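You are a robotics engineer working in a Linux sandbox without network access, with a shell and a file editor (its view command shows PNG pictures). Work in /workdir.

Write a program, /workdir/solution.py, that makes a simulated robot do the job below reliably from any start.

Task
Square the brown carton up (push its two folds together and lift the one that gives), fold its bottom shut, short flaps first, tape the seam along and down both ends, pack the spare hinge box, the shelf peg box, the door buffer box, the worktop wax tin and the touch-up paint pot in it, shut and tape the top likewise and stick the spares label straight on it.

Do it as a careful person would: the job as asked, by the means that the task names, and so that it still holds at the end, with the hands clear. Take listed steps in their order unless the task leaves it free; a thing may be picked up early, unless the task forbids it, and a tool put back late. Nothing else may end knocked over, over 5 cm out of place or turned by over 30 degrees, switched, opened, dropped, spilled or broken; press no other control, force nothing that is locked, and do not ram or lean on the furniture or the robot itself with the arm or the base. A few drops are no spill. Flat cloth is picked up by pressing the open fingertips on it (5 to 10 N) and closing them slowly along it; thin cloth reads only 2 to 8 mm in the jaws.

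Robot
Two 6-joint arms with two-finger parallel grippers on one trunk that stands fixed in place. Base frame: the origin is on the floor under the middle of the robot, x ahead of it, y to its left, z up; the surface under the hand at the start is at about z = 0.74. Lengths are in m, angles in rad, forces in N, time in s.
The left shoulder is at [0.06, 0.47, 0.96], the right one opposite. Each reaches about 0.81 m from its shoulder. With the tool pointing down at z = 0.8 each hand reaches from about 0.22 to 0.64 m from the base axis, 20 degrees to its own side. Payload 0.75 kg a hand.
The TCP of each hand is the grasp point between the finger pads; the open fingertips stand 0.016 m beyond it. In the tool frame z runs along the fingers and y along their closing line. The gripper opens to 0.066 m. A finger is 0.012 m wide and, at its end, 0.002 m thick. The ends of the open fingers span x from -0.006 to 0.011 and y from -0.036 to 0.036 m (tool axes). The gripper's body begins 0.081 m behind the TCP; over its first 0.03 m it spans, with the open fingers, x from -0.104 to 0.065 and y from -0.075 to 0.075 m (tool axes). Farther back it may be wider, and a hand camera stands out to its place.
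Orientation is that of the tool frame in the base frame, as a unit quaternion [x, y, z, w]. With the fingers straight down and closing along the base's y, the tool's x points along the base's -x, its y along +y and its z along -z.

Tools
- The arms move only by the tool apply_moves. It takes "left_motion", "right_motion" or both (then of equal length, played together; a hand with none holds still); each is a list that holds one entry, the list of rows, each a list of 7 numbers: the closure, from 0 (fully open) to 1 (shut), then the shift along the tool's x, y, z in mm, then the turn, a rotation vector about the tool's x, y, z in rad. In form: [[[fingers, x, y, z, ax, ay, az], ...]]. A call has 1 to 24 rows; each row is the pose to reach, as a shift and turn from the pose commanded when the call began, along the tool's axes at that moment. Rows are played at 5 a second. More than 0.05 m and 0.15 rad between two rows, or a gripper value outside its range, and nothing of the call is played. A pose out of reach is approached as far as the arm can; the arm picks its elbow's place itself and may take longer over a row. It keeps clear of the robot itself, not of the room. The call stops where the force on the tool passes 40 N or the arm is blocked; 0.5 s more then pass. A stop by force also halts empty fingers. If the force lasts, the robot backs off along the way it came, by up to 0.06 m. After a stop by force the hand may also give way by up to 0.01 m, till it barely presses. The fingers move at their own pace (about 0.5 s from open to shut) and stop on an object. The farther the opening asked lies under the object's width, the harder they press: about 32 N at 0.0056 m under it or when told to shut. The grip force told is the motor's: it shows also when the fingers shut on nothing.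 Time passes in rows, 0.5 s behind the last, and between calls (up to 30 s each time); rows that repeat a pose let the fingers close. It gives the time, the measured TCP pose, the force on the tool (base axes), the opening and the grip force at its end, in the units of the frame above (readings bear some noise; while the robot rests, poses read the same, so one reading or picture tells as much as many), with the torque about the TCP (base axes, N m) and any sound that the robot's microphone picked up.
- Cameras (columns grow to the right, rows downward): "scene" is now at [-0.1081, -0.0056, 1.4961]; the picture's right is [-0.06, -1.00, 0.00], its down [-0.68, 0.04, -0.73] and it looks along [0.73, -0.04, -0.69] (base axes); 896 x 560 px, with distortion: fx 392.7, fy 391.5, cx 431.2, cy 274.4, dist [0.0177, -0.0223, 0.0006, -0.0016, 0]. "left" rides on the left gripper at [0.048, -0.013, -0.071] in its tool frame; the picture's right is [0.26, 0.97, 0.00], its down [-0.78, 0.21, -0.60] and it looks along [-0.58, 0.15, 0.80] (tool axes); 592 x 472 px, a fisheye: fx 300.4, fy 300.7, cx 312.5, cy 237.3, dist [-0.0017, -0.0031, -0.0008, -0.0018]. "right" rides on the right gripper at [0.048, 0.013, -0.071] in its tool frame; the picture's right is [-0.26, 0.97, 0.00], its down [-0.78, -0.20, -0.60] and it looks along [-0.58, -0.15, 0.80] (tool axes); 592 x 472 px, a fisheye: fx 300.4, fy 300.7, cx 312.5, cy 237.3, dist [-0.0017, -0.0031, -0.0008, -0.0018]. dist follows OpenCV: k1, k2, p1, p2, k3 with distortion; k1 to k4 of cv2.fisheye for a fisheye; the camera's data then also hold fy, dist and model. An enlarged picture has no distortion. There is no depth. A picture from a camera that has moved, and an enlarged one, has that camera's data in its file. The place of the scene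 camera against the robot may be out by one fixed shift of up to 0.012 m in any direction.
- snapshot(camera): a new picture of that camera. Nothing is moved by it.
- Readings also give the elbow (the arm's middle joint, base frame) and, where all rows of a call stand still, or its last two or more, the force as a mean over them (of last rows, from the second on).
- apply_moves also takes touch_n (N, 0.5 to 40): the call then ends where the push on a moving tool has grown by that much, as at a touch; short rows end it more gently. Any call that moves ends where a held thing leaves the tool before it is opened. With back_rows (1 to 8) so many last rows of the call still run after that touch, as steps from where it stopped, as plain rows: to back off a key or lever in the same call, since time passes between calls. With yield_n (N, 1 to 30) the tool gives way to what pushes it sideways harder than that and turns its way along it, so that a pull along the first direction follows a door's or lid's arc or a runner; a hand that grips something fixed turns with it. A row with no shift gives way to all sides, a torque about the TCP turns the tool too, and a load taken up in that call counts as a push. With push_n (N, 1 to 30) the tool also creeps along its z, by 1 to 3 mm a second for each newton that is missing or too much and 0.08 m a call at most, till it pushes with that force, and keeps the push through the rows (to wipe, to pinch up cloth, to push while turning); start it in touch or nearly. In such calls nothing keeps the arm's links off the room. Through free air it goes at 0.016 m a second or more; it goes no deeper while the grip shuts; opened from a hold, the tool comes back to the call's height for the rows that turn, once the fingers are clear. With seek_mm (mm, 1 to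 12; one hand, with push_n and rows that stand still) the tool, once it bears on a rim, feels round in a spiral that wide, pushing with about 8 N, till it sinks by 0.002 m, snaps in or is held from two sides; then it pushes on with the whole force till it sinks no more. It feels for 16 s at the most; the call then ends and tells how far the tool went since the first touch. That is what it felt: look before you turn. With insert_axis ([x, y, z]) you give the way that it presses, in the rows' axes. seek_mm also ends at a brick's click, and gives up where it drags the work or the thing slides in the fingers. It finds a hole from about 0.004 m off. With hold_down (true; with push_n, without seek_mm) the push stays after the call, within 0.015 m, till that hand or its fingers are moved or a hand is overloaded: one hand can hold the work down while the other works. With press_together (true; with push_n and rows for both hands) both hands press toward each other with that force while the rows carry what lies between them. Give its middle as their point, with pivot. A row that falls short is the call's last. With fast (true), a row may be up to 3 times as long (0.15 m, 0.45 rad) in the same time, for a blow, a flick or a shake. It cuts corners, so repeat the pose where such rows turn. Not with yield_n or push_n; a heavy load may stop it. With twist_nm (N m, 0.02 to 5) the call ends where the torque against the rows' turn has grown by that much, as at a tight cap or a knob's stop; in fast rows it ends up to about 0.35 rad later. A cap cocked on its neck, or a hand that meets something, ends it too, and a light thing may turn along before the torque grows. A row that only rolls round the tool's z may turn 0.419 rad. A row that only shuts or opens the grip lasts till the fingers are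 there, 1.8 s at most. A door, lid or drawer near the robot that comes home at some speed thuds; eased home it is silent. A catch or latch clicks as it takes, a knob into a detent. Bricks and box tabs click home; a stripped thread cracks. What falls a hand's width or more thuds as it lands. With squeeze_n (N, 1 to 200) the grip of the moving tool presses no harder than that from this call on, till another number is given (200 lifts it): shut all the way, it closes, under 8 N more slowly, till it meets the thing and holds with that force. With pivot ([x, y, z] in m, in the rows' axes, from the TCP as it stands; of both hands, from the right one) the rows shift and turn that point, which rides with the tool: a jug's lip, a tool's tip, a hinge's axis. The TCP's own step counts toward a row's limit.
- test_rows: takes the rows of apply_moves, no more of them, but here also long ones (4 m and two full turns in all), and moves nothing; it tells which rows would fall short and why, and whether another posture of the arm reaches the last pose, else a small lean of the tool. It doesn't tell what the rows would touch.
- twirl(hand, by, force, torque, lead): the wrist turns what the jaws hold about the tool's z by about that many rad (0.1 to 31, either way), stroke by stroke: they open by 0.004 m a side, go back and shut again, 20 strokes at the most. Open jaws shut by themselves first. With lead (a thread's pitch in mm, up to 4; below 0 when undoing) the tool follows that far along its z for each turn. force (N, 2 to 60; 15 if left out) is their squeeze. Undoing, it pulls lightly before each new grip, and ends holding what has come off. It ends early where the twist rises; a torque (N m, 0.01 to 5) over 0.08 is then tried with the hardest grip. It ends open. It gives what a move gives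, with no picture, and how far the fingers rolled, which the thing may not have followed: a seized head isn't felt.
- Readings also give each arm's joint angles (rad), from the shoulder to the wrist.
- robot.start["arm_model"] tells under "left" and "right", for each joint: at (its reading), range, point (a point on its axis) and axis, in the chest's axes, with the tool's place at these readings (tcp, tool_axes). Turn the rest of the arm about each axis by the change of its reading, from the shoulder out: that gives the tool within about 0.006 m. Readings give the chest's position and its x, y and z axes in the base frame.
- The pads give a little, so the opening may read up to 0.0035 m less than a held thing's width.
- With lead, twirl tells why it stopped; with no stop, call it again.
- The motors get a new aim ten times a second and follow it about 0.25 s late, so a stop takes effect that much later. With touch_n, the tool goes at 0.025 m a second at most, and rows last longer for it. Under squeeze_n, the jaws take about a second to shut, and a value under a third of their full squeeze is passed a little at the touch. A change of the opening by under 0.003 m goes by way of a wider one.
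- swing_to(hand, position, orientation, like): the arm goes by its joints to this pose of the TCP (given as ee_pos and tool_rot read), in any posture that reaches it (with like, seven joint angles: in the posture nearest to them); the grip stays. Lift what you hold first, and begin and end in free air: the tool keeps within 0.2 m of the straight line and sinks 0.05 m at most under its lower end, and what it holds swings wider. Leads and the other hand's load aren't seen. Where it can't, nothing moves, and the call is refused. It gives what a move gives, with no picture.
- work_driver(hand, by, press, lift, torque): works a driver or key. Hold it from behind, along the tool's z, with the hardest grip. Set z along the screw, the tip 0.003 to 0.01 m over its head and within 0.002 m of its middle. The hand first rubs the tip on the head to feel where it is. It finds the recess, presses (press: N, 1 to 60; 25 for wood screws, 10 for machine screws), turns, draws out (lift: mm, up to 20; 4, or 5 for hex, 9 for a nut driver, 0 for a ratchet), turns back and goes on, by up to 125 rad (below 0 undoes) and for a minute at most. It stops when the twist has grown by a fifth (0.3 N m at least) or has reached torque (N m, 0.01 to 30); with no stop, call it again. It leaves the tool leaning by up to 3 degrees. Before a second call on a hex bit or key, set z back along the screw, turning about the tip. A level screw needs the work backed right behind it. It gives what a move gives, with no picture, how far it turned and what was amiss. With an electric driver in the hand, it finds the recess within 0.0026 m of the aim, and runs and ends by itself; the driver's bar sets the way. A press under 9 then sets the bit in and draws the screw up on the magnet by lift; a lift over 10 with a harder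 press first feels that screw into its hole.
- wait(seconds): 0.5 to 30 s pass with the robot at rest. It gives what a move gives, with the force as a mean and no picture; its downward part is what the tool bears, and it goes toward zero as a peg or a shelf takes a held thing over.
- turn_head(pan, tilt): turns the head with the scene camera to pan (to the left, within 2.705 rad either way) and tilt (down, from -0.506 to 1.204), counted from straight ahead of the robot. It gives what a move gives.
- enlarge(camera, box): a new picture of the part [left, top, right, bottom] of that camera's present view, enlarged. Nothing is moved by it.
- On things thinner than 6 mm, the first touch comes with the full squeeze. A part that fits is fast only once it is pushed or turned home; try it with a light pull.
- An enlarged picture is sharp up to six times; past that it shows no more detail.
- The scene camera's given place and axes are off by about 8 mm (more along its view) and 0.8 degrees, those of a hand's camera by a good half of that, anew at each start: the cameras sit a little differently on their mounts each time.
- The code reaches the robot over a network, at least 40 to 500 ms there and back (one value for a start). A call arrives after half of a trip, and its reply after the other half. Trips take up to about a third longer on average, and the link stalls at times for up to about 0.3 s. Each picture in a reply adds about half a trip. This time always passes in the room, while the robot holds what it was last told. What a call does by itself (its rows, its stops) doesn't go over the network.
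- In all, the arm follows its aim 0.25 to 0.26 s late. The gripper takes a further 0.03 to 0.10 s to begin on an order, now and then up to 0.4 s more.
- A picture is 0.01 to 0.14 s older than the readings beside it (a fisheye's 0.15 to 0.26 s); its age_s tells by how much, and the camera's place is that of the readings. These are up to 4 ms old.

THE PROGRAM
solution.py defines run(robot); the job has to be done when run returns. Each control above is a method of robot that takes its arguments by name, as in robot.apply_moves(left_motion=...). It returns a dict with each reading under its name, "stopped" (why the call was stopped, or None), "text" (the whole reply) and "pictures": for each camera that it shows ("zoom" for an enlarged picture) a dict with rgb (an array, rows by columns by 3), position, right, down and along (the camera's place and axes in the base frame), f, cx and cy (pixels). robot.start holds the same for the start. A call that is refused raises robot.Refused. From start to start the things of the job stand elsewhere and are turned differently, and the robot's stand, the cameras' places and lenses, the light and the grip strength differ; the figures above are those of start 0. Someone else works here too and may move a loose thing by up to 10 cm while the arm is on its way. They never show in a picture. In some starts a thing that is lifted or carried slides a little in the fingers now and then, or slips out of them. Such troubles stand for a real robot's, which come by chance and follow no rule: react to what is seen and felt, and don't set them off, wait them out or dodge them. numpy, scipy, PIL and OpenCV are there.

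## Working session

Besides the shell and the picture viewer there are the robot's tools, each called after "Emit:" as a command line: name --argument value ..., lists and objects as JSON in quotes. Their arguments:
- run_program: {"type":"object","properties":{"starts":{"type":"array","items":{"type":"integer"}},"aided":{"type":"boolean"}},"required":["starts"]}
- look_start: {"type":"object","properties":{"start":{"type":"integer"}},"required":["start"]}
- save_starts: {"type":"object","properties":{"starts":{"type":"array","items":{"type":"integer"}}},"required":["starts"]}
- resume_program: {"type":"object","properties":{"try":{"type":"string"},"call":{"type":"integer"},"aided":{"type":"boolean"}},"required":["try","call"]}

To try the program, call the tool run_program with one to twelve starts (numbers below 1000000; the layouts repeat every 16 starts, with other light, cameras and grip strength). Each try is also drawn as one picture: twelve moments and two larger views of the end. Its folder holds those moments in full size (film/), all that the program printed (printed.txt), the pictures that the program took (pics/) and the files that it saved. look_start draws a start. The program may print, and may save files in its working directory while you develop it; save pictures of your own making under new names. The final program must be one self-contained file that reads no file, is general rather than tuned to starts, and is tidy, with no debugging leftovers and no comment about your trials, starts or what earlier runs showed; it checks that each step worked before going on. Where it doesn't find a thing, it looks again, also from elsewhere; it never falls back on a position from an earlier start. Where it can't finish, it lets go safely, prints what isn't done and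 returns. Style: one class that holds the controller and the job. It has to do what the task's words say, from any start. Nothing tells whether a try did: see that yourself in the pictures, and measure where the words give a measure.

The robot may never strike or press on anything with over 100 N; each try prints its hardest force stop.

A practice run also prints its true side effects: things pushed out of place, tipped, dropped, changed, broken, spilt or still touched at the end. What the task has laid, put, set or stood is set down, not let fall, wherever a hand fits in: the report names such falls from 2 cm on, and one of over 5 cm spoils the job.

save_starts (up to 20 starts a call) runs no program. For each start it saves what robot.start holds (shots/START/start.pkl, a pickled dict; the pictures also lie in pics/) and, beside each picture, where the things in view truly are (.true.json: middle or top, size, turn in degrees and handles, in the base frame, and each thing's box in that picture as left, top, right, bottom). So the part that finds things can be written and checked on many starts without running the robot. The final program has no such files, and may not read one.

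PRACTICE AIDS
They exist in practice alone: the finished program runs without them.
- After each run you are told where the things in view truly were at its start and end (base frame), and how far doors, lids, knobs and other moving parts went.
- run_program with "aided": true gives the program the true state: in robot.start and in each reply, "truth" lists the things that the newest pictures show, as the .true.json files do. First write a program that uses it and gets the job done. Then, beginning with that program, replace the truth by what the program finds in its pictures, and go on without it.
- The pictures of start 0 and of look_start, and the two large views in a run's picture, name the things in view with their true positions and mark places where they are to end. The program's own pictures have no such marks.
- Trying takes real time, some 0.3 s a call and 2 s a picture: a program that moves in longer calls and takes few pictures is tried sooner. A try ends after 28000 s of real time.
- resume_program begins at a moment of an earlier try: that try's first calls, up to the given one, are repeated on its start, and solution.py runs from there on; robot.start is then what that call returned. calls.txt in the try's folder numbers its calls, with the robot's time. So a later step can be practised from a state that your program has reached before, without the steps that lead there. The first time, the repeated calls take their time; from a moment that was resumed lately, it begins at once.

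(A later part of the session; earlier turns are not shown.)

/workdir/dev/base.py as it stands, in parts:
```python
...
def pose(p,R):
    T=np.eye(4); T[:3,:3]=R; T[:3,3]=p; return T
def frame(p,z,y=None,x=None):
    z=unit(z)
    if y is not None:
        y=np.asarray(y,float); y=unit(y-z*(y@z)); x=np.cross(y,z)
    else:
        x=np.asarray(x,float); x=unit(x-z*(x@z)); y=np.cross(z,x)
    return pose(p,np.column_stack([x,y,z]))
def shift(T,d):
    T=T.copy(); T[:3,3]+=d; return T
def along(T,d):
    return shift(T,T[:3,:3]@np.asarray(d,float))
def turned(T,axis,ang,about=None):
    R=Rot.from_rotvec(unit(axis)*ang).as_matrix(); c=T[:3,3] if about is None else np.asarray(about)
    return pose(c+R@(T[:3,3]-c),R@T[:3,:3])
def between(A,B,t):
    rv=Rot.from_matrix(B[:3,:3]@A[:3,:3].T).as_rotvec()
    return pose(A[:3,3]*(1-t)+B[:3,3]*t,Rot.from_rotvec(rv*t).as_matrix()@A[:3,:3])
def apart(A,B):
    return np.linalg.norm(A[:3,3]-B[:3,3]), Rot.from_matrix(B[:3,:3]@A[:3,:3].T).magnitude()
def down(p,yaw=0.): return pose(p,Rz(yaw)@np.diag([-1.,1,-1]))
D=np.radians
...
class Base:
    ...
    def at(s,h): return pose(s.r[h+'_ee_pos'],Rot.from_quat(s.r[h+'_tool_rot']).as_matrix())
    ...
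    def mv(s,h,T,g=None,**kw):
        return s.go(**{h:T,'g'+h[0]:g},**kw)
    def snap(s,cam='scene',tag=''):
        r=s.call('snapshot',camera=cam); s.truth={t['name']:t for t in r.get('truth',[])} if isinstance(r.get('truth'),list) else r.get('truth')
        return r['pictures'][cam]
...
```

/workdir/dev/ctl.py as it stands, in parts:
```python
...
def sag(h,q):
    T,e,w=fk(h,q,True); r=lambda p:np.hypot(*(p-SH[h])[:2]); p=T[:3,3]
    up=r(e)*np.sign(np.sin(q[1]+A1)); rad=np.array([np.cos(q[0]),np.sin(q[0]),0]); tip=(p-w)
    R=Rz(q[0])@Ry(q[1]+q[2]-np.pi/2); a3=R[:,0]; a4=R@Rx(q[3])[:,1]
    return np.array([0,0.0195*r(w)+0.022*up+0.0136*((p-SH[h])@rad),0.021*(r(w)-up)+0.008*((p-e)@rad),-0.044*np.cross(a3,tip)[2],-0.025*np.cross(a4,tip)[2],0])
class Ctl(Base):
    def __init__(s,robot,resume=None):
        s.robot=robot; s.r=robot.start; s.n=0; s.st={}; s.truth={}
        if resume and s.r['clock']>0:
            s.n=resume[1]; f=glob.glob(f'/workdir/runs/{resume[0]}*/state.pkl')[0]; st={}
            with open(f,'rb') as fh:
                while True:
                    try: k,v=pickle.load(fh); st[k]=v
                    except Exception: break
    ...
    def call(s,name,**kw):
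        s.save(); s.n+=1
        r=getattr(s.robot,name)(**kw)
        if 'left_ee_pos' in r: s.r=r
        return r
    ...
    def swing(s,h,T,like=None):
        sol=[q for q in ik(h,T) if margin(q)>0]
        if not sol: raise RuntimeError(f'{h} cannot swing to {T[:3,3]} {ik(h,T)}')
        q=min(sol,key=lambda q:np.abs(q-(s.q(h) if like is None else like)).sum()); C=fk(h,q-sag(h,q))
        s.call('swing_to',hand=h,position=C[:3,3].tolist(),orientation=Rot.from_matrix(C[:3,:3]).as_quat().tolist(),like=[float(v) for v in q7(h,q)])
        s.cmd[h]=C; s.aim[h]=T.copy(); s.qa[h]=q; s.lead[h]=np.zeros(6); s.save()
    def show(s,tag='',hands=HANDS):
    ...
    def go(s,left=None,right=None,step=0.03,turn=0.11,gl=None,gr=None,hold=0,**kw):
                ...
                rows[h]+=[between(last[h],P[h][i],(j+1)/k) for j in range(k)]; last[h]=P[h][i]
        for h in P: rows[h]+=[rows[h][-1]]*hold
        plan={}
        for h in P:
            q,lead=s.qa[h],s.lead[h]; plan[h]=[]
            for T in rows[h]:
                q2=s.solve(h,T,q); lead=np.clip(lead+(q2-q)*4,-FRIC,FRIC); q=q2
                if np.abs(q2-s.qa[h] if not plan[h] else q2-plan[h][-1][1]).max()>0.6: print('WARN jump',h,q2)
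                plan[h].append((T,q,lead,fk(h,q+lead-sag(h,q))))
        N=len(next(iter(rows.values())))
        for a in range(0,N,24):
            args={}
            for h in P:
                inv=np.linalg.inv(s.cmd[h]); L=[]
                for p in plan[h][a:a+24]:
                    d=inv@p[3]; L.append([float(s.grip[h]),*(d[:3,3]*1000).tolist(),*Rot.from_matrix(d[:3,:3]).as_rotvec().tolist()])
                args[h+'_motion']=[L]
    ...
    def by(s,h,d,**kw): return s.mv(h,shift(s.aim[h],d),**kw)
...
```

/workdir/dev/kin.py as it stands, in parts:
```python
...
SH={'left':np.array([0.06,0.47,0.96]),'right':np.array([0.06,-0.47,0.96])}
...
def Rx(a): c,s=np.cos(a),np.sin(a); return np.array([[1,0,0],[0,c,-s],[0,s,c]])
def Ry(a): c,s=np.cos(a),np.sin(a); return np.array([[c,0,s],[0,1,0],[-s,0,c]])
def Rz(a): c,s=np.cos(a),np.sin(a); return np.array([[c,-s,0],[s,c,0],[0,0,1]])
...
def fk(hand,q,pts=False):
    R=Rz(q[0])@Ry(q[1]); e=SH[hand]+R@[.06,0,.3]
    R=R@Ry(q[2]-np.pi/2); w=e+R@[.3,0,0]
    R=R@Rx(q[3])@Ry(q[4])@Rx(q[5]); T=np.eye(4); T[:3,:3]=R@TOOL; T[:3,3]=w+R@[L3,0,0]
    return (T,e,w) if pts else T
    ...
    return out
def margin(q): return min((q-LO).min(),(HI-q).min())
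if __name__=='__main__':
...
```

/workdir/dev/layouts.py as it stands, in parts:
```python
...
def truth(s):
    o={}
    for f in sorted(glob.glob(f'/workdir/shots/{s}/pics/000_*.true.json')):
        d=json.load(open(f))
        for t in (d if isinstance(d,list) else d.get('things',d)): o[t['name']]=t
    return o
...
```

View /workdir/tmp/m.png

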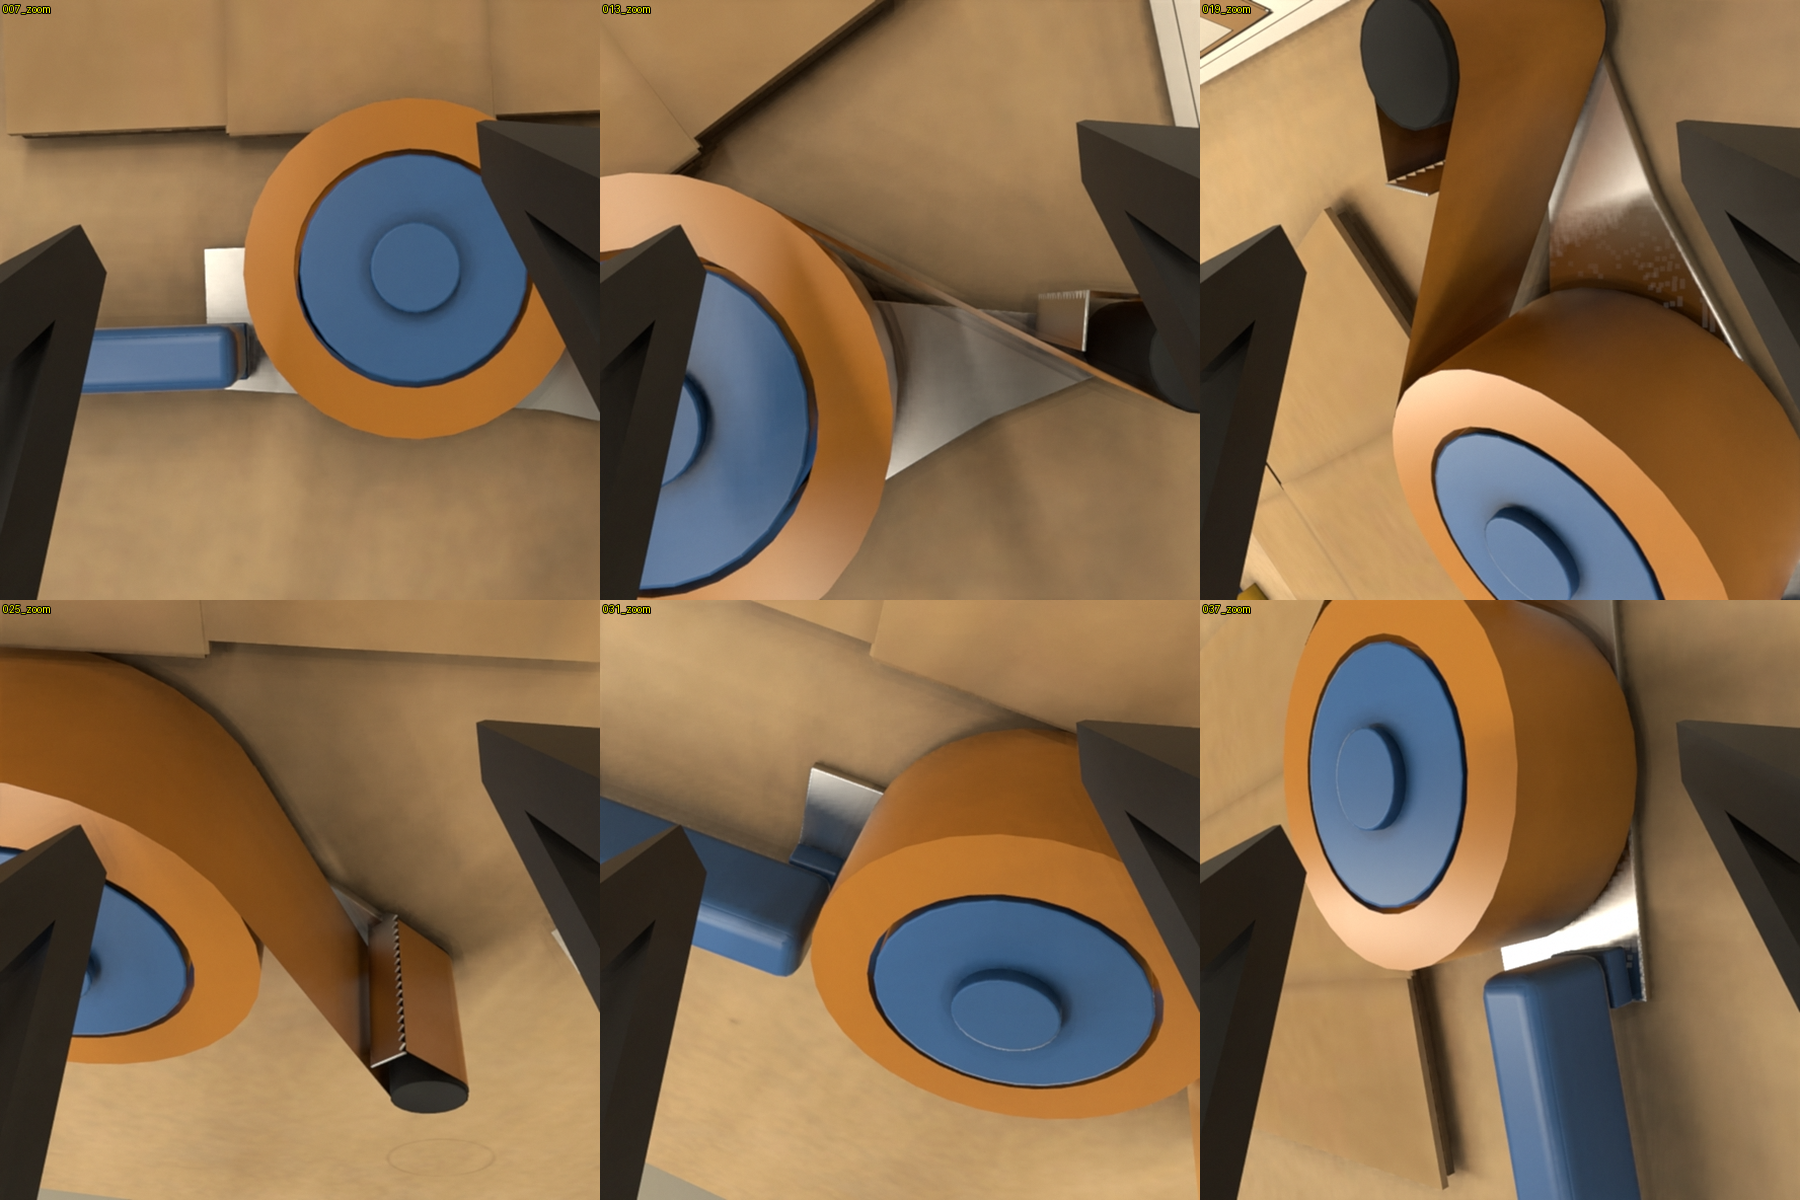

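```bash
cd /workdir; cat > dev/gun.py <<'E'
from ctl import *
def gunframe(c,yaw):
    u=np.array([np.cos(yaw),np.sin(yaw),0]); return pose(c,np.column_stack([u,np.cross(Z,u),Z]))
ROLLER=np.array([0.142,-0.051,0.0])
def gripframe(u=-0.06,el=D(70),w=0.0):
    return frame([u,-0.017,w],[np.cos(el),0,-np.sin(el)],y=[0,1,0])
def gunat(P,pitch,fwd):
    """gun frame with roller centre at P, nose pitched down"""
    u=np.cos(pitch)*fwd-np.sin(pitch)*Z; v=np.sin(pitch)*fwd+np.cos(pitch)*Z
    return along(pose(P,np.column_stack([u,v,np.cross(u,v)])),-ROLLER)
def gtruth(s):
    t=s.truth.get('blue tape gun'); print('   gun',None if t is None else {k:v for k,v in t.items() if k not in('name','box')})
E
cat > solution.py <<'E'
import sys; sys.path.insert(0,'/workdir/dev')
from gun import *
def run(robot):
    s=Ctl(robot)
    G=gunframe([0.482,-0.564,0.769],D(14)); H=gripframe(-0.062,D(70),-0.003); T=G@H
    s.swing('left',down([0.35,0.4,1.05]))
    s.swing('right',shift(T,0.1*Z)); s.mv('right',along(T,[0,0,-0.04])); s.mv('right',T,step=0.01); s.show('at',['right'])
    s.go(gr=1.,hold=3); s.show('grip',['right']); print(s.r['right_finger_force']); s.snap('right'); gtruth(s)
    s.by('right',0.12*Z,step=0.015,hold=3); s.show('lift',['right']); print(s.r['right_moment']); s.snap('right'); gtruth(s)
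    s.look([0.48,-0.56,0.88],0.25); gtruth(s)
    X=np.array([1.,0,0])
    s.by('right',0.13*Z)
    s.mv('right',gunat([0.45,-0.3,0.9],D(70),X)@H,hold=3); s.show('up',['right']); print(s.r['right_moment']); s.snap('right'); gtruth(s)
    s.look([0.45,-0.3,0.95],0.25); gtruth(s); print(s.aim['right']@np.linalg.inv(H))
E
python3 dev/dry.py 0
```

```text
dry ok 14
```

Emit:
run_program --starts '[0]' --aided true

```text
start 0: the program ran to its end; ended at 25 s after 14 calls; force stops 0; side effects: spares gun is still touched; picture: runs/027_start0/film.png
truly, at the start (base frame, m): brown carton middle [0.421, -0.212, 0.742], turned -76.0 degrees; spare hinge box middle [0.295, 0.156, 0.757], turned -90.0 degrees; brown carton inside top [0.378, -0.223, 0.828], turned -76.0 degrees; shelf peg box middle [0.295, 0.047, 0.753], turned -54.0 degrees; door buffer box middle [0.447, 0.244, 0.755], turned 159.0 degrees; worktop wax tin middle [0.436, -0.006, 0.753], turned -93.0 degrees; touch-up paint pot middle [0.519, -0.026, 0.765], turned 159.0 degrees; spares label middle [0.45, 0.124, 0.815], turned -86.0 degrees; label feeder middle [0.476, 0.126, 0.777], turned -86.0 degrees; brown carton left bottom flap middle [0.325, -0.199, 0.749], turned to 0.0 degrees (shut 90.0, open 0.0); brown carton front bottom flap middle [0.33, -0.234, 0.742], turned to 0.0 degrees (shut 90.0, open 0.0); brown carton left wall middle [0.413, -0.178, 0.749], turned to 2.0 degrees (shut 90.0, open 0.0); brown carton back bottom flap middle [0.371, -0.399, 0.752], turned to 0.0 degrees (shut 90.0, open 0.0); brown carton back wall middle [0.462, -0.377, 0.752], turned to 178.0 degrees (shut 90.0, open 0.0); brown carton left top flap middle [0.5, -0.156, 0.749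], turned to 0.0 degrees (shut 90.0, open 0.0); brown carton front top flap middle [0.512, -0.189, 0.742], turned to 0.0 degrees (shut 90.0, open 0.0)
truly, at the end (base frame, m): brown carton middle [0.421, -0.212, 0.742], turned -76.0 degrees; spare hinge box middle [0.295, 0.156, 0.757], turned -90.0 degrees; brown carton inside top [0.378, -0.223, 0.828], turned -76.0 degrees; shelf peg box middle [0.295, 0.047, 0.753], turned -54.0 degrees; door buffer box middle [0.447, 0.244, 0.755], turned 159.0 degrees; worktop wax tin middle [0.436, -0.006, 0.753], turned -93.0 degrees; touch-up paint pot middle [0.519, -0.026, 0.765], turned 159.0 degrees; spares label middle [0.45, 0.124, 0.815], turned -86.0 degrees; blue tape gun middle [0.446, -0.26, 1.044], turned 68.0 degrees; brown carton back wall middle [0.462, -0.377, 0.752], turned to 178.0 degrees (shut 90.0, open 0.0); brown carton back bottom flap middle [0.371, -0.399, 0.752], turned to 0.0 degrees (shut 90.0, open 0.0); brown carton left wall middle [0.413, -0.178, 0.749], turned to 2.0 degrees (shut 90.0, open 0.0); brown carton front bottom flap middle [0.33, -0.234, 0.742], turned to 0.0 degrees (shut 90.0, open 0.0); brown carton left bottom flap middle [0.325, -0.199, 0.749], turned to 0.0 degrees (shut 90.0, open 0.0); brown carton back top flap middle [0.553, -0.354, 0.752], turned to 0.0 degrees (shut 90.0, open 0.0); brown carton front top flap middle [0.512, -0.189, 0.742], turned to 0.0 degrees (shut 90.0, open 0.0)
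truly, parts that move: brown carton left bottom flap turns from 90 (shut) to 0 (open) degrees: 0 at the start, 0 to 0 on the way, 0 at the end; brown carton front bottom flap turns from 90 (shut) to 0 (open) degrees: 0 at the start, 0 to 0 on the way, 0 at the end; brown carton left wall turns from 90 (shut) to 0 (open) degrees: 2 at the start, 2 to 2 on the way, 2 at the end; brown carton back bottom flap turns from 90 (shut) to 0 (open) degrees: 0 at the start, 0 to 0 on the way, 0 at the end; brown carton back wall turns from 90 (shut) to 0 (open) degrees: 178 at the start, 178 to 178 on the way, 178 at the end; brown carton left top flap turns from 90 (shut) to 0 (open) degrees: 0 at the start, 0 to 0 on the way, 0 at the end; brown carton front top flap turns from 90 (shut) to 0 (open) degrees: 0 at the start, 0 to 0 on the way, 0 at the end; brown carton back top flap turns from 90 (shut) to 0 (open) degrees: 0 at the start, 0 to 0 on the way, 0 at the end
[4] at | r [ 0.426 -0.596  0.766] e[ 0.1 -0.   0.1] 0.3d F[-1.  1.  1.] g65.7
[5] grip | r [ 0.426 -0.596  0.766] e[ 0.5 -0.3 -0.2] 0.2d F[-2. -1. -0.] g21.8
32.1
   gun {'centre': [0.483, -0.565, 0.769], 'size': [0.307, 0.125, 0.058], 'yaw': 14.0, 'tilt': 0, 'foot_top_z': [0.74, 0.799], 'handles': [[0.397, -0.605, 0.769]]}
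[7] lift | r [ 0.424 -0.593  0.882] e[-2.3  2.2 -4. ] 1.0d F[-1. -0. -5.] g21.8
[-0.14, 0.18, 0.01]
   gun {'centre': [0.477, -0.562, 0.847], 'size': [0.307, 0.125, 0.058], 'yaw': 14.0, 'tilt': 35, 'foot_top_z': [0.736, 0.959], 'handles': [[0.407, -0.598, 0.901]]}
   T wall 2.0 | bot R-0.0 F0.0 B0.0 | top B0.0 | ([0.421, -0.212, 0.742], -76.0, 0)
   gun {'centre': [0.478, -0.563, 0.848], 'size': [0.307, 0.125, 0.058], 'yaw': 14.0, 'tilt': 35, 'foot_top_z': [0.735, 0.96], 'handles': [[0.408, -0.598, 0.901]]}
[12] up | r [ 0.412 -0.297  1.096] e[-0.6 -0.4 -7.2] 1.6d F[ 2. -0. -5.] g21.8
[-0.3, 0.17, 0.08]
   gun {'centre': [0.446, -0.26, 1.044], 'size': [0.307, 0.125, 0.058], 'yaw': 68.0, 'tilt': 125, 'foot_top_z': [0.892, 1.197], 'handles': [[0.407, -0.317, 1.11]]}
   T wall 2.0 | bot L0.0 F0.0 B0.0 | top F0.0 B0.0 | ([0.421, -0.212, 0.742], -76.0, 0)
   gun {'centre': [0.446, -0.26, 1.044], 'size': [0.307, 0.125, 0.058], 'yaw': 68.0, 'tilt': 125, 'foot_top_z': [0.892, 1.197], 'handles': [[0.407, -0.317, 1.11]]}
[[ 0.342   0.9397  0.      0.4494]
 [-0.      0.     -1.     -0.3   ]
 [-0.9397  0.342   0.      1.0509]
 [ 0.      0.      0.      1.    ]]
```

```bash
cd /workdir; python3 dev/mont.py last all 3 600
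```

```text
/workdir/runs/027_start0 6 (1800, 956)
```

View /workdir/tmp/m.png

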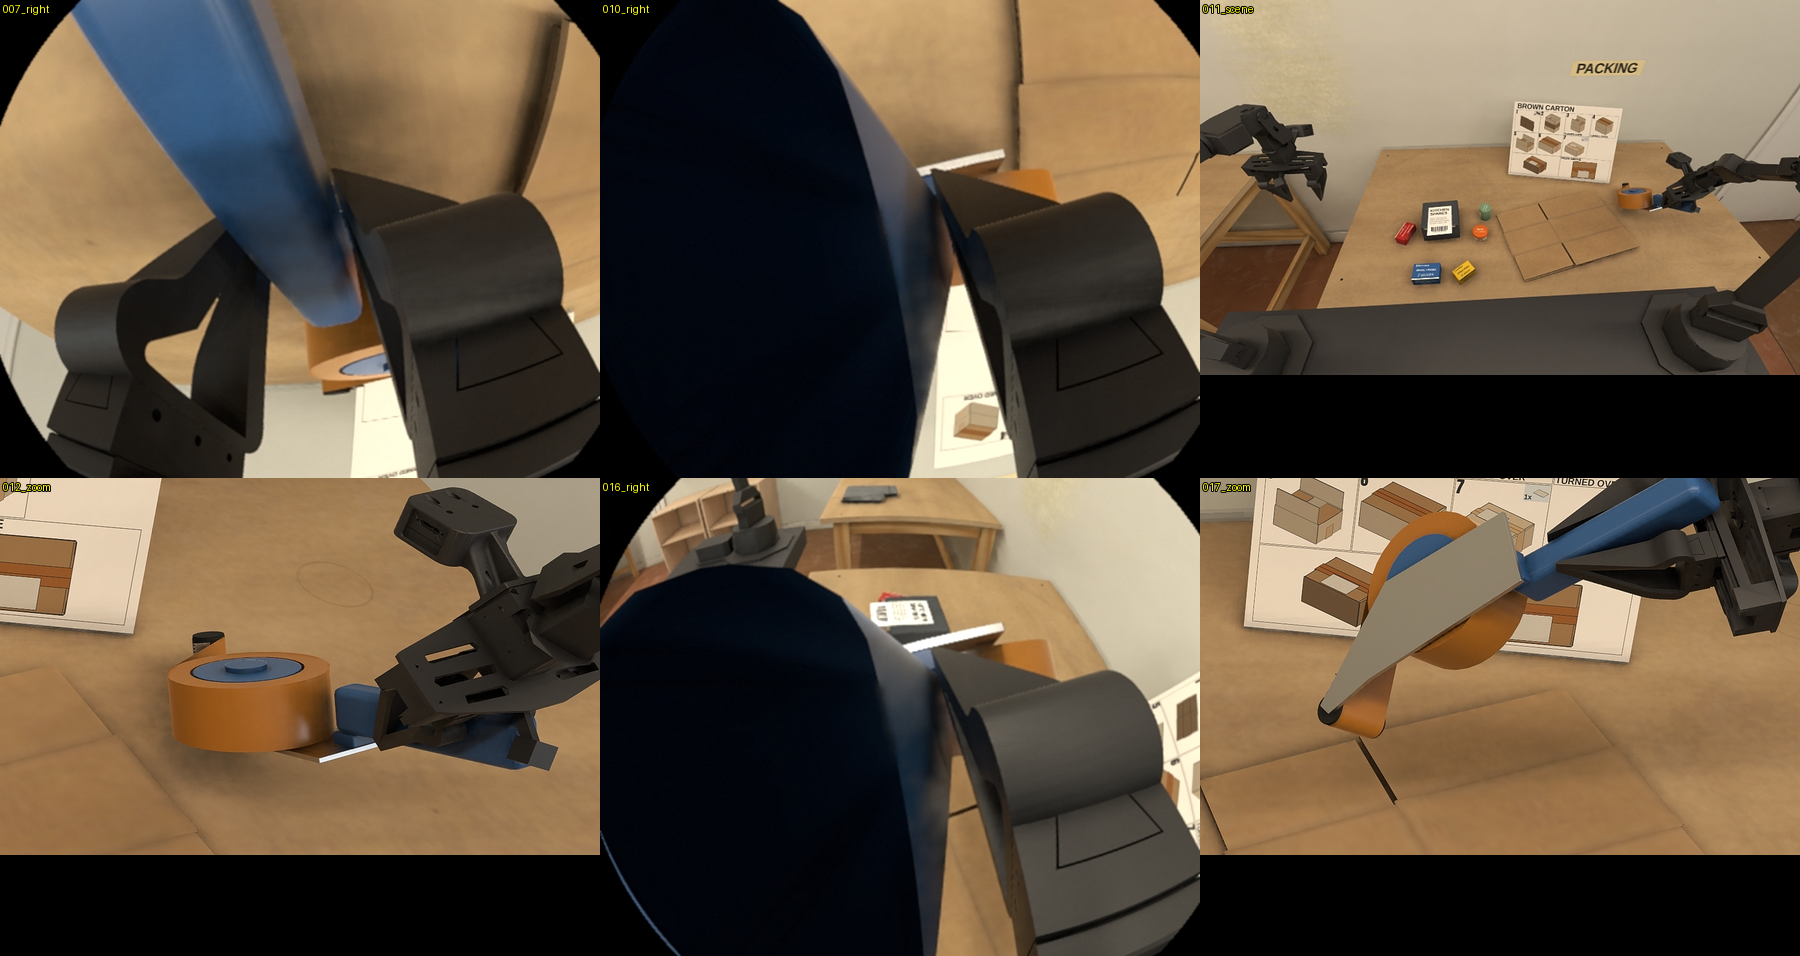

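```bash
cd /workdir; cat > solution.py <<'E'
import sys; sys.path.insert(0,'/workdir/dev')
from gun import *
def run(robot):
    s=Ctl(robot)
    G=gunframe([0.482,-0.564,0.769],D(14)); H=gripframe(-0.078,D(27),-0.004); T=G@H
    s.swing('left',down([0.35,0.4,1.05]))
    s.swing('right',shift(T,0.1*Z)); s.mv('right',shift(T,0.04*Z)); s.mv('right',T,step=0.01); s.show('at',['right'])
    s.go(gr=1.,hold=3); s.show('grip',['right']); print(s.r['right_finger_force']); s.look([0.42,-0.56,0.8],0.25); gtruth(s)
    s.by('right',0.16*Z,step=0.01,hold=3); s.show('lift',['right']); print(s.r['right_moment']); s.snap('right'); gtruth(s)
    s.look([0.48,-0.56,0.88],0.25); gtruth(s)
    s.call('wait',seconds=10);s.look([0.48,-0.56,0.88],0.25); gtruth(s)
    X=np.array([1.,0,0])
    s.by('right',0.13*Z)
    s.mv('right',turned(s.aim['right'],G[:3,1],D(60)),hold=3); s.show('up',['right']); print(s.r['right_moment']); s.snap('right'); gtruth(s)
    s.look([0.45,-0.56,0.95],0.25); gtruth(s)
E
python3 dev/dry.py 0
```

```text
dry ok 16
WARN limit right [-0.3698  0.0166  1.5683 -3.1114 -1.5139  2.5264]
WARN limit right [-0.3698  0.0166  1.5683 -3.1114 -1.5139  2.5264]
WARN limit right [-0.3698  0.0166  1.5683 -3.1114 -1.5139  2.5264]
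WARN limit right [-0.3698  0.0166  1.5683 -3.1114 -1.5139  2.5264]
```

Emit:
run_program --starts '[0]' --aided true

```text
start 0: the program ran to its end; ended at 37 s after 16 calls; force stops 0; side effects: spares gun is still touched; picture: runs/028_start0/film.png
truly, at the start (base frame, m): brown carton middle [0.421, -0.212, 0.742], turned -76.0 degrees; spare hinge box middle [0.295, 0.156, 0.757], turned -90.0 degrees; brown carton inside top [0.378, -0.223, 0.828], turned -76.0 degrees; shelf peg box middle [0.295, 0.047, 0.753], turned -54.0 degrees; door buffer box middle [0.447, 0.244, 0.755], turned 159.0 degrees; worktop wax tin middle [0.436, -0.006, 0.753], turned -93.0 degrees; touch-up paint pot middle [0.519, -0.026, 0.765], turned 159.0 degrees; spares label middle [0.45, 0.124, 0.815], turned -86.0 degrees; label feeder middle [0.476, 0.126, 0.777], turned -86.0 degrees; brown carton left bottom flap middle [0.325, -0.199, 0.749], turned to 0.0 degrees (shut 90.0, open 0.0); brown carton front bottom flap middle [0.33, -0.234, 0.742], turned to 0.0 degrees (shut 90.0, open 0.0); brown carton left wall middle [0.413, -0.178, 0.749], turned to 2.0 degrees (shut 90.0, open 0.0); brown carton back bottom flap middle [0.371, -0.399, 0.752], turned to 0.0 degrees (shut 90.0, open 0.0); brown carton back wall middle [0.462, -0.377, 0.752], turned to 178.0 degrees (shut 90.0, open 0.0); brown carton left top flap middle [0.5, -0.156, 0.749], turned to 0.0 degrees (shut 90.0, open 0.0); brown carton front top flap middle [0.512, -0.189, 0.742], turned to 0.0 degrees (shut 90.0, open 0.0)
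truly, at the end (base frame, m): brown carton middle [0.421, -0.212, 0.742], turned -76.0 degrees; spare hinge box middle [0.295, 0.156, 0.757], turned -90.0 degrees; brown carton inside top [0.378, -0.223, 0.828], turned -76.0 degrees; shelf peg box middle [0.295, 0.047, 0.753], turned -54.0 degrees; door buffer box middle [0.447, 0.244, 0.755], turned 159.0 degrees; worktop wax tin middle [0.436, -0.006, 0.753], turned -93.0 degrees; touch-up paint pot middle [0.519, -0.026, 0.765], turned 159.0 degrees; spares label middle [0.45, 0.124, 0.815], turned -86.0 degrees; blue tape gun middle [0.445, -0.571, 0.985], turned 16.0 degrees; brown carton right bottom flap middle [0.383, -0.432, 0.745], turned to -0.0 degrees (shut 90.0, open 0.0); brown carton back bottom flap middle [0.371, -0.399, 0.752], turned to 0.0 degrees (shut 90.0, open 0.0); brown carton back wall middle [0.462, -0.377, 0.752], turned to 178.0 degrees (shut 90.0, open 0.0); label feeder middle [0.476, 0.126, 0.777], turned -86.0 degrees; brown carton back top flap middle [0.553, -0.354, 0.752], turned to 0.0 degrees (shut 90.0, open 0.0)
truly, parts that move: brown carton left bottom flap turns from 90 (shut) to 0 (open) degrees: 0 at the start, 0 to 0 on the way, 0 at the end; brown carton front bottom flap turns from 90 (shut) to 0 (open) degrees: 0 at the start, 0 to 0 on the way, 0 at the end; brown carton left wall turns from 90 (shut) to 0 (open) degrees: 2 at the start, 2 to 2 on the way, 2 at the end; brown carton back bottom flap turns from 90 (shut) to 0 (open) degrees: 0 at the start, 0 to 0 on the way, 0 at the end; brown carton back wall turns from 90 (shut) to 0 (open) degrees: 178 at the start, 178 to 178 on the way, 178 at the end; brown carton left top flap turns from 90 (shut) to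 0 (open) degrees: 0 at the start, 0 to 0 on the way, 0 at the end; brown carton front top flap turns from 90 (shut) to 0 (open) degrees: 0 at the start, 0 to 0 on the way, 0 at the end; brown carton back top flap turns from 90 (shut) to 0 (open) degrees: 0 at the start, 0 to 0 on the way, 0 at the end
[4] at | r [ 0.411 -0.599  0.766] e[0.6 0.4 1.3] 0.2d F[-2.  1.  5.] g65.7
[5] grip | r [ 0.411 -0.6    0.766] e[ 0.8 -0.5  0.5] 0.6d F[-2.  1.  5.] g21.6
31.9
   T wall 2.0 | bot L0.0 F0.0 B0.0 | top B0.0 | ([0.421, -0.212, 0.742], -76.0, 0)
   gun {'centre': [0.483, -0.564, 0.769], 'size': [0.307, 0.125, 0.058], 'yaw': 14.0, 'tilt': 0, 'foot_top_z': [0.739, 0.799], 'handles': [[0.396, -0.604, 0.769]]}
[8] lift | r [ 0.407 -0.599  0.919] e[-3.3  0.8 -5.7] 1.1d F[-2.  0. -6.] g21.6
[-0.17, 0.38, -0.03]
   gun {'centre': [0.479, -0.562, 0.921], 'size': [0.307, 0.125, 0.058], 'yaw': 14.0, 'tilt': 1, 'foot_top_z': [0.888, 0.953], 'handles': [[0.392, -0.602, 0.922]]}
   T wall 2.0 | bot R-0.0 B0.0 | top R-0.0 B0.0 | ([0.421, -0.212, 0.742], -76.0, 0)
   gun {'centre': [0.479, -0.562, 0.921], 'size': [0.307, 0.125, 0.058], 'yaw': 14.0, 'tilt': 1, 'foot_top_z': [0.888, 0.954], 'handles': [[0.392, -0.602, 0.923]]}
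   T wall 2.0 | bot R-0.0 B0.0 | top R-0.0 B0.0 | ([0.421, -0.212, 0.742], -76.0, 0)
   gun {'centre': [0.48, -0.563, 0.923], 'size': [0.307, 0.125, 0.058], 'yaw': 14.0, 'tilt': 1, 'foot_top_z': [0.891, 0.955], 'handles': [[0.393, -0.603, 0.925]]}
WARN limit right [-0.3698  0.0166  1.5683 -3.1114 -1.5139  2.5264]
WARN limit right [-0.3698  0.0166  1.5683 -3.1114 -1.5139  2.5264]
WARN limit right [-0.3698  0.0166  1.5683 -3.1114 -1.5139  2.5264]
WARN limit right [-0.3698  0.0166  1.5683 -3.1114 -1.5139  2.5264]
[14] up | r [ 0.408 -0.6    1.05 ] e[-2.  -0.7 -5.3] 3.0d F[-2.  1. -5.] g21.6 // right hand out of reach, approached as far as the arm can: row 10 (row 10: joint 4 at its end (1 is at the shoulder); short by 0.0 m and 0.07 rad)
[-0.17, 0.2, 0.04]
   gun {'centre': [0.445, -0.571, 0.985], 'size': [0.307, 0.125, 0.058], 'yaw': 16.0, 'tilt': 58, 'foot_top_z': [0.838, 1.132], 'handles': [[0.401, -0.601, 1.063]]}
   T wall 2.0 | bot R-0.0 B0.0 | top B0.0 | ([0.421, -0.212, 0.742], -76.0, 0)
   gun {'centre': [0.445, -0.571, 0.985], 'size': [0.307, 0.125, 0.058], 'yaw': 16.0, 'tilt': 58, 'foot_top_z': [0.838, 1.132], 'handles': [[0.401, -0.601, 1.063]]}
```

```bash
cd /workdir; python3 dev/mont.py last -6 3 500
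```

```text
/workdir/runs/028_start0 6 (1500, 796)
```

View /workdir/tmp/m.png

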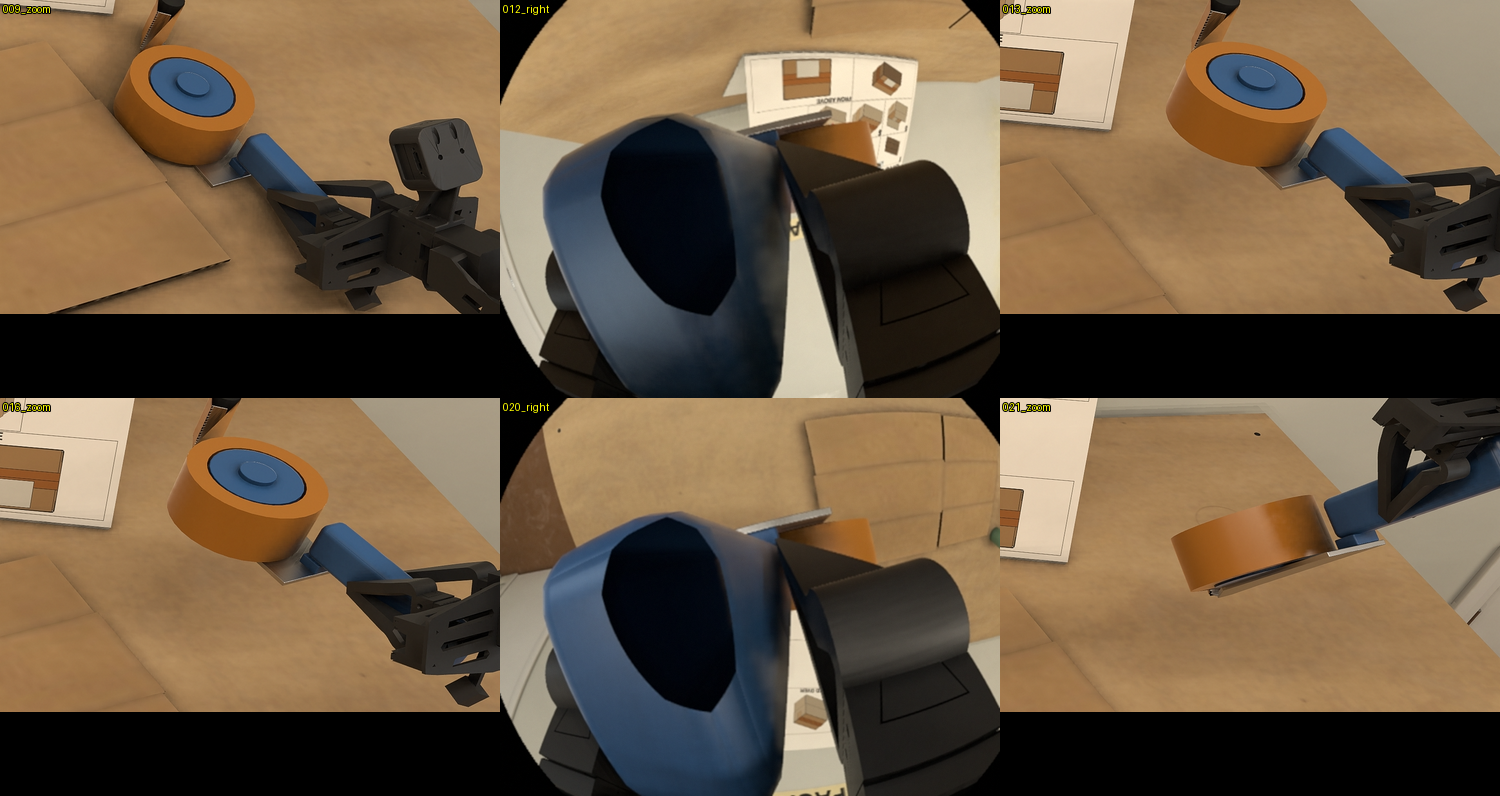

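```bash
cd /workdir; cat >> dev/kin.py <<'E'
E
python3 - <<'E'
import re
p='/workdir/dev/kin.py'; s=open(p).read()
s=s.replace("def margin(q)","""def jac(hand,q,P):
    \"\"\"rows: joint axes; lever torque per joint = axis . ((P-point) x F)\"\"\"
    T,e,w=fk(hand,q,True); R=Rz(q[0]); a1=R[:,1]; R=R@Ry(q[1]+q[2]-np.pi/2); a3=R[:,0]; R=R@Rx(q[3])
    A=np.array([[0,0,1.],a1,a1,a3,R[:,1],T[:3,2]]); O=np.array([SH[hand],SH[hand],e,w,w,w])
    return np.cross(A,P-O)
def margin(q)""")
open(p,'w').write(s)
E
cat > solution.py <<'E'
import sys; sys.path.insert(0,'/workdir/dev')
from gun import *
def run(robot):
    s=Ctl(robot,('028',8))
    H=gripframe(-0.078,D(27),-0.004); X=np.array([1.,0,0]); Y=np.cross(Z,X)
    def rec():
        G=s.aim['right']@np.linalg.inv(H); J=jac('right',s.qa['right'],(G@[0.02,0,-0.004,1])[:3])
        print('L',(J@[0,0,-4.5]).round(2),((s.q('right')-s.qa['right'])*1000).round(1))
    rec(); s.by('right',0.15*Z); rec()
    for P,th,f in (([0.5,-0.3,0.85],70,X),([0.38,-0.25,0.85],70,X),([0.45,-0.25,0.85],120,X),([0.45,-0.25,0.85],45,X),([0.5,-0.3,0.82],75,X)):
        s.mv('right',gunat(P,D(th),f)@H,hold=1); rec()
    s.look([0.45,-0.3,0.9],0.25); gtruth(s); print((s.at('right')@np.linalg.inv(H))[:3])
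E
python3 dev/dry.py 0 r
```

```text
-0.73   -3.1395]
WARN jump right [-0.2103 -0.4024  2.1276 -2.6793 -0.73   -3.1395]
L [ 0.    2.14  1.93 -0.28 -0.52  0.1 ] [ 5.   9.8 -8.8  3.5 -3.3  6. ]
L [ 0.    1.78  1.98 -0.09 -0.61  0.1 ] [  5.  -10.    8.8  -3.6   3.1   6. ]
WARN limit right [ 0.2458  0.8024  0.5098 -2.5571 -1.9598 -1.0539]

/workdir/dev/dry.py", line 42, in <module>
    with contextlib.redirect_stdout(o): runpy.run_path('/workdir/solution.py')['run'](m)
                                        ~~~~~~~~~~~~~~~~~~~~~~~~~~~~~~~~~~~~~~~~~~~~~^^^
  File "/workdir/solution.py", line 11, in run
    s.mv('right',gunat(P,D(th),f)@H,hold=1); rec()
    ~~~~^^^^^^^^^^^^^^^^^^^^^^^^^^^^^^^^^^^
  File "/workdir/dev/base.py", line 115, in mv
    return s.go(**{h:T,'g'+h[0]:g},**kw)
           ~~~~^^^^^^^^^^^^^^^^^^^^^^^^^
  File "/workdir/dev/ctl.py", line 76, in go
    q2=s.solve(h,T,q); lead=np.clip(lead+(q2-q)*4,-FRIC,FRIC); q=q2
  File "/workdir/dev/ctl.py", line 38, in solve
    if q is None: raise RuntimeError(f'{h} cannot reach {T[:3,3]} z {T[:3,2]}')
                  ^^^^^^^^^^^^^^^^^^^^^^^^^^^^^^^^^^^^^^^^^^^^^^^^^^^^^^^^^^^^^
RuntimeError: right cannot reach [ 0.5614 -0.246   1.0285] z [-0.3687  0.454  -0.8111]

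WARN limit right [-0.2103 -0.4024  2.1276 -2.6793 -0.73   -3.1395]
WARN jump right [-0.2103 -0.4024  2.1276 -2.6793 -0.73   -3.1395]
WARN limit right [ 0.2458  0.8024  0.5098 -2.5571 -1.9598 -1.0539]
```

Emit:
resume_program --try "028_start0" --call 8 --aided true

```text
start 0: the program crashed; ended at 24 s after 3 calls; force stops 0; side effects: spares gun is still touched; picture: runs/029_start0/film.png
truly, at the start (base frame, m): brown carton middle [0.421, -0.212, 0.742], turned -76.0 degrees; spare hinge box middle [0.295, 0.156, 0.757], turned -90.0 degrees; brown carton inside top [0.378, -0.223, 0.828], turned -76.0 degrees; shelf peg box middle [0.295, 0.047, 0.753], turned -54.0 degrees; door buffer box middle [0.447, 0.244, 0.755], turned 159.0 degrees; worktop wax tin middle [0.436, -0.006, 0.753], turned -93.0 degrees; touch-up paint pot middle [0.519, -0.026, 0.765], turned 159.0 degrees; spares label middle [0.45, 0.124, 0.815], turned -86.0 degrees; label feeder middle [0.476, 0.126, 0.777], turned -86.0 degrees; brown carton left bottom flap middle [0.325, -0.199, 0.749], turned to 0.0 degrees (shut 90.0, open 0.0); brown carton front bottom flap middle [0.33, -0.234, 0.742], turned to 0.0 degrees (shut 90.0, open 0.0); brown carton left wall middle [0.413, -0.178, 0.749], turned to 2.0 degrees (shut 90.0, open 0.0); brown carton back bottom flap middle [0.371, -0.399, 0.752], turned to 0.0 degrees (shut 90.0, open 0.0); brown carton back wall middle [0.462, -0.377, 0.752], turned to 178.0 degrees (shut 90.0, open 0.0); brown carton left top flap middle [0.5, -0.156, 0.749], turned to 0.0 degrees (shut 90.0, open 0.0); brown carton front top flap middle [0.512, -0.189, 0.742], turned to 0.0 degrees (shut 90.0, open 0.0)
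truly, at the end (base frame, m): brown carton middle [0.421, -0.212, 0.742], turned -76.0 degrees; spare hinge box middle [0.295, 0.156, 0.757], turned -90.0 degrees; brown carton inside top [0.378, -0.223, 0.828], turned -76.0 degrees; shelf peg box middle [0.295, 0.047, 0.753], turned -54.0 degrees; door buffer box middle [0.447, 0.244, 0.755], turned 159.0 degrees; worktop wax tin middle [0.436, -0.006, 0.753], turned -93.0 degrees; touch-up paint pot middle [0.519, -0.026, 0.765], turned 159.0 degrees; spares label middle [0.45, 0.124, 0.815], turned -86.0 degrees; blue tape gun middle [0.427, -0.556, 0.975], turned -3.0 degrees; brown carton back bottom flap middle [0.371, -0.399, 0.752], turned to 0.0 degrees (shut 90.0, open 0.0); brown carton back wall middle [0.462, -0.377, 0.752], turned to 178.0 degrees (shut 90.0, open 0.0); brown carton back top flap middle [0.553, -0.354, 0.752], turned to 0.0 degrees (shut 90.0, open 0.0); label feeder middle [0.476, 0.126, 0.777], turned -86.0 degrees; brown carton front bottom flap middle [0.33, -0.234, 0.742], turned to 0.0 degrees (shut 90.0, open 0.0); brown carton left bottom flap middle [0.325, -0.199, 0.749], turned to 0.0 degrees (shut 90.0, open 0.0)
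truly, parts that move: brown carton left bottom flap turns from 90 (shut) to 0 (open) degrees: 0 at the start, 0 to 0 on the way, 0 at the end; brown carton front bottom flap turns from 90 (shut) to 0 (open) degrees: 0 at the start, 0 to 0 on the way, 0 at the end; brown carton left wall turns from 90 (shut) to 0 (open) degrees: 2 at the start, 2 to 2 on the way, 2 at the end; brown carton back bottom flap turns from 90 (shut) to 0 (open) degrees: 0 at the start, 0 to 0 on the way, 0 at the end; brown carton back wall turns from 90 (shut) to 0 (open) degrees: 178 at the start, 178 to 178 on the way, 178 at the end; brown carton left top flap turns from 90 (shut) to 0 (open) degrees: 0 at the start, 0 to 0 on the way, 0 at the end; brown carton front top flap turns from 90 (shut) to 0 (open) degrees: 0 at the start, 0 to 0 on the way, 0 at the end; brown carton back top flap turns from 90 (shut) to 0 (open) degrees: 0 at the start, 0 to 0 on the way, 0 at the end
L [ 0.    1.7   1.39 -0.65  0.96 -0.07] [-0.   5.9  6.9 -5.3 12.2 -4.1]
L [ 0.    1.7   1.87 -1.04  0.13 -0.07] [ -0.    3.4  15.  -12.1   6.8  -3.2]
WARN limit right [-0.2103 -0.4024  2.1276 -2.6793 -0.73   -3.1395]
WARN jump right [-0.2103 -0.4024  2.1276 -2.6793 -0.73   -3.1395]
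L [ 0.    2.14  1.93 -0.28 -0.52  0.1 ] [-472.9 -348.1  447.9   61.3  343.2 4606.6]
L [ 0.    1.78  1.98 -0.09 -0.61  0.1 ] [-1265.1   -90.2   417.1   609.5   115.7  3528.4]
WARN limit right [ 0.2458  0.8024  0.5098 -2.5571 -1.9598 -1.0539]
Traceback (most recent call last):
  File "solution.py", line 11, in run
    s.mv('right',gunat(P,D(th),f)@H,hold=1); rec()
    ~~~~^^^^^^^^^^^^^^^^^^^^^^^^^^^^^^^^^^^
  File "/workdir/dev/base.py", line 115, in mv
    return s.go(**{h:T,'g'+h[0]:g},**kw)
           ~~~~^^^^^^^^^^^^^^^^^^^^^^^^^
  File "/workdir/dev/ctl.py", line 76, in go
    q2=s.solve(h,T,q); lead=np.clip(lead+(q2-q)*4,-FRIC,FRIC); q=q2
  File "/workdir/dev/ctl.py", line 38, in solve
    if q is None: raise RuntimeError(f'{h} cannot reach {T[:3,3]} z {T[:3,2]}')
                  ^^^^^^^^^^^^^^^^^^^^^^^^^^^^^^^^^^^^^^^^^^^^^^^^^^^^^^^^^^^^^
RuntimeError: right cannot reach [ 0.5614 -0.246   1.0285] z [-0.3687  0.454  -0.8111]
```

```bash
cd /workdir; python3 - <<'E'
p='/workdir/dev/ctl.py'; s=open(p).read()
s=s.replace("class Ctl(Base):","""GIVE=np.array([0.003,0.003,0.0065,0.011,0.012,0.04])
def room(h,T,q):
    return min(margin(q),8*(L1+L2-np.linalg.norm(T[:3,3]-L3*T[:3,2]-SH[h])))
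def branch(h,path):
    \"\"\"posture at path[0] that leaves most room along the path; (room, q)\"\"\"
    best=(-9,None)
    for q0 in ik(h,path[0]):
        q=q0; m=room(h,path[0],q)
        for A,B in zip(path,path[1:]):
            d,a=apart(A,B); k=int(max(d/0.04,a/0.15))+1
            for t in range(1,k+1):
                T=between(A,B,t/k); q2=min(ik(h,T),key=lambda p:np.abs(p-q).sum(),default=None)
                if q2 is None: m=-8; break
                m=min(m,room(h,T,q2),0.9-np.abs(q2-q).max()); q=q2
        if m>best[0]: best=(m,q0)
    return best
class Ctl(Base):
    load={}
    def droop(s,h,q):
        d=sag(h,q)
        if h in s.load: F,c=s.load[h]; d=d+GIVE*(jac(h,q,(fk(h,q)@[*c,1])[:3])@F)
        return d
    def reach(s,h,path):
        m,q=branch(h,path)
        if m<0: print('WARN path',h,m)
        s.swing(h,path[0],q)""")
s=s.replace("C=fk(h,q-sag(h,q))","C=fk(h,q-s.droop(h,q))").replace("fk(h,q+lead-sag(h,q))","fk(h,q+lead-s.droop(h,q))")
open(p,'w').write(s)
E
cat >> dev/gun.py <<'E'
H=gripframe(-0.078,D(27),-0.004); HI=np.linalg.inv(H); X=np.array([1.,0,0]); Y=np.array([0,1.,0])
def hor(a): return np.array([np.cos(a),np.sin(a),0])
def takegun(s,G):
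    T=G@H; s.swing('right',shift(T,0.1*Z),like=min(ik('right',T),key=lambda q:abs(q[3])))
    s.go(right=[shift(T,0.04*Z)]); s.mv('right',T,step=0.01); s.go(gr=1.,hold=3)
    s.load={'right':(-4.5*Z,(HI@[0.02,0,-0.004,1])[:3])}; s.by('right',0.25*Z,step=0.02)
def roller(s): return (s.at('right')@HI@[*ROLLER,1])[:3]
E
cat > solution.py <<'E'
import sys; sys.path.insert(0,'/workdir/dev')
from gun import *
def run(robot):
    s=Ctl(robot)
    s.swing('left',down([0.35,0.4,1.05]))
    takegun(s,gunframe([0.482,-0.564,0.769],D(14)))
    def rec():
        G=s.aim['right']@HI; J=jac('right',s.qa['right'],(G@[0.02,0,-0.004,1])[:3])
        print('L',(J@[0,0,-4.5]).round(2),((s.q('right')-s.qa['right'])*1000).round(1),((roller(s)-(G@[*ROLLER,1])[:3])*1000).round(1))
    rec(); f=hor(D(-60))
    path=[gunat(P,D(th),f)@H for P,th in (([0.45,-0.3,0.95],80),([0.35,-0.15,0.95],80),([0.45,-0.35,0.85],120),([0.4,-0.35,0.85],60),([0.5,-0.62,0.80],80))]
    s.reach('right',path); rec()
    for T in path[1:]: s.mv('right',T,hold=1); rec()
    s.look([0.5,-0.6,0.85],0.25); gtruth(s); print((s.at('right')@HI)[:3])
E
python3 dev/dry.py 0
```

```text
dry ok 13
WARN path right -5.249617447624416
WARN limit right [ 0.609  -0.1162  1.5425  3.1241 -1.2437  0.093 ]
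WARN limit right [ 0.4996 -0.1276  1.592  -3.0586 -1.2075 -0.017 ]
WARN jump right [ 0.4996 -0.1276  1.592  -3.0586 -1.2075 -0.017 ]
WARN limit right [ 0.2997 -0.2117  1.9323 -3.1292 -0.9393 -0.2539]
WARN jump right [ 0.4455 -0.2473  1.9651  2.9557 -0.9402 -0.0558]
WARN limit right [ 0.061  -0.2771  2.0425  3.0586 -0.8096 -0.5042]
WARN limit right [-0.0471 -0.2343  2.0063 -3.1177 -0.813  -0.6569]
```

```bash
cd /workdir; sed -i 's/f=hor(D(-60))/f=X/; s/\[0.45,-0.3,0.95\],80/[0.5,-0.3,0.9],80/; s/\[0.35,-0.15,0.95\],80/[0.3,-0.15,0.9],80/; s/\[0.45,-0.35,0.85\],120/[0.35,-0.35,0.85],120/' solution.py; python3 dev/dry.py 0
```

```text
dry ok 13
```

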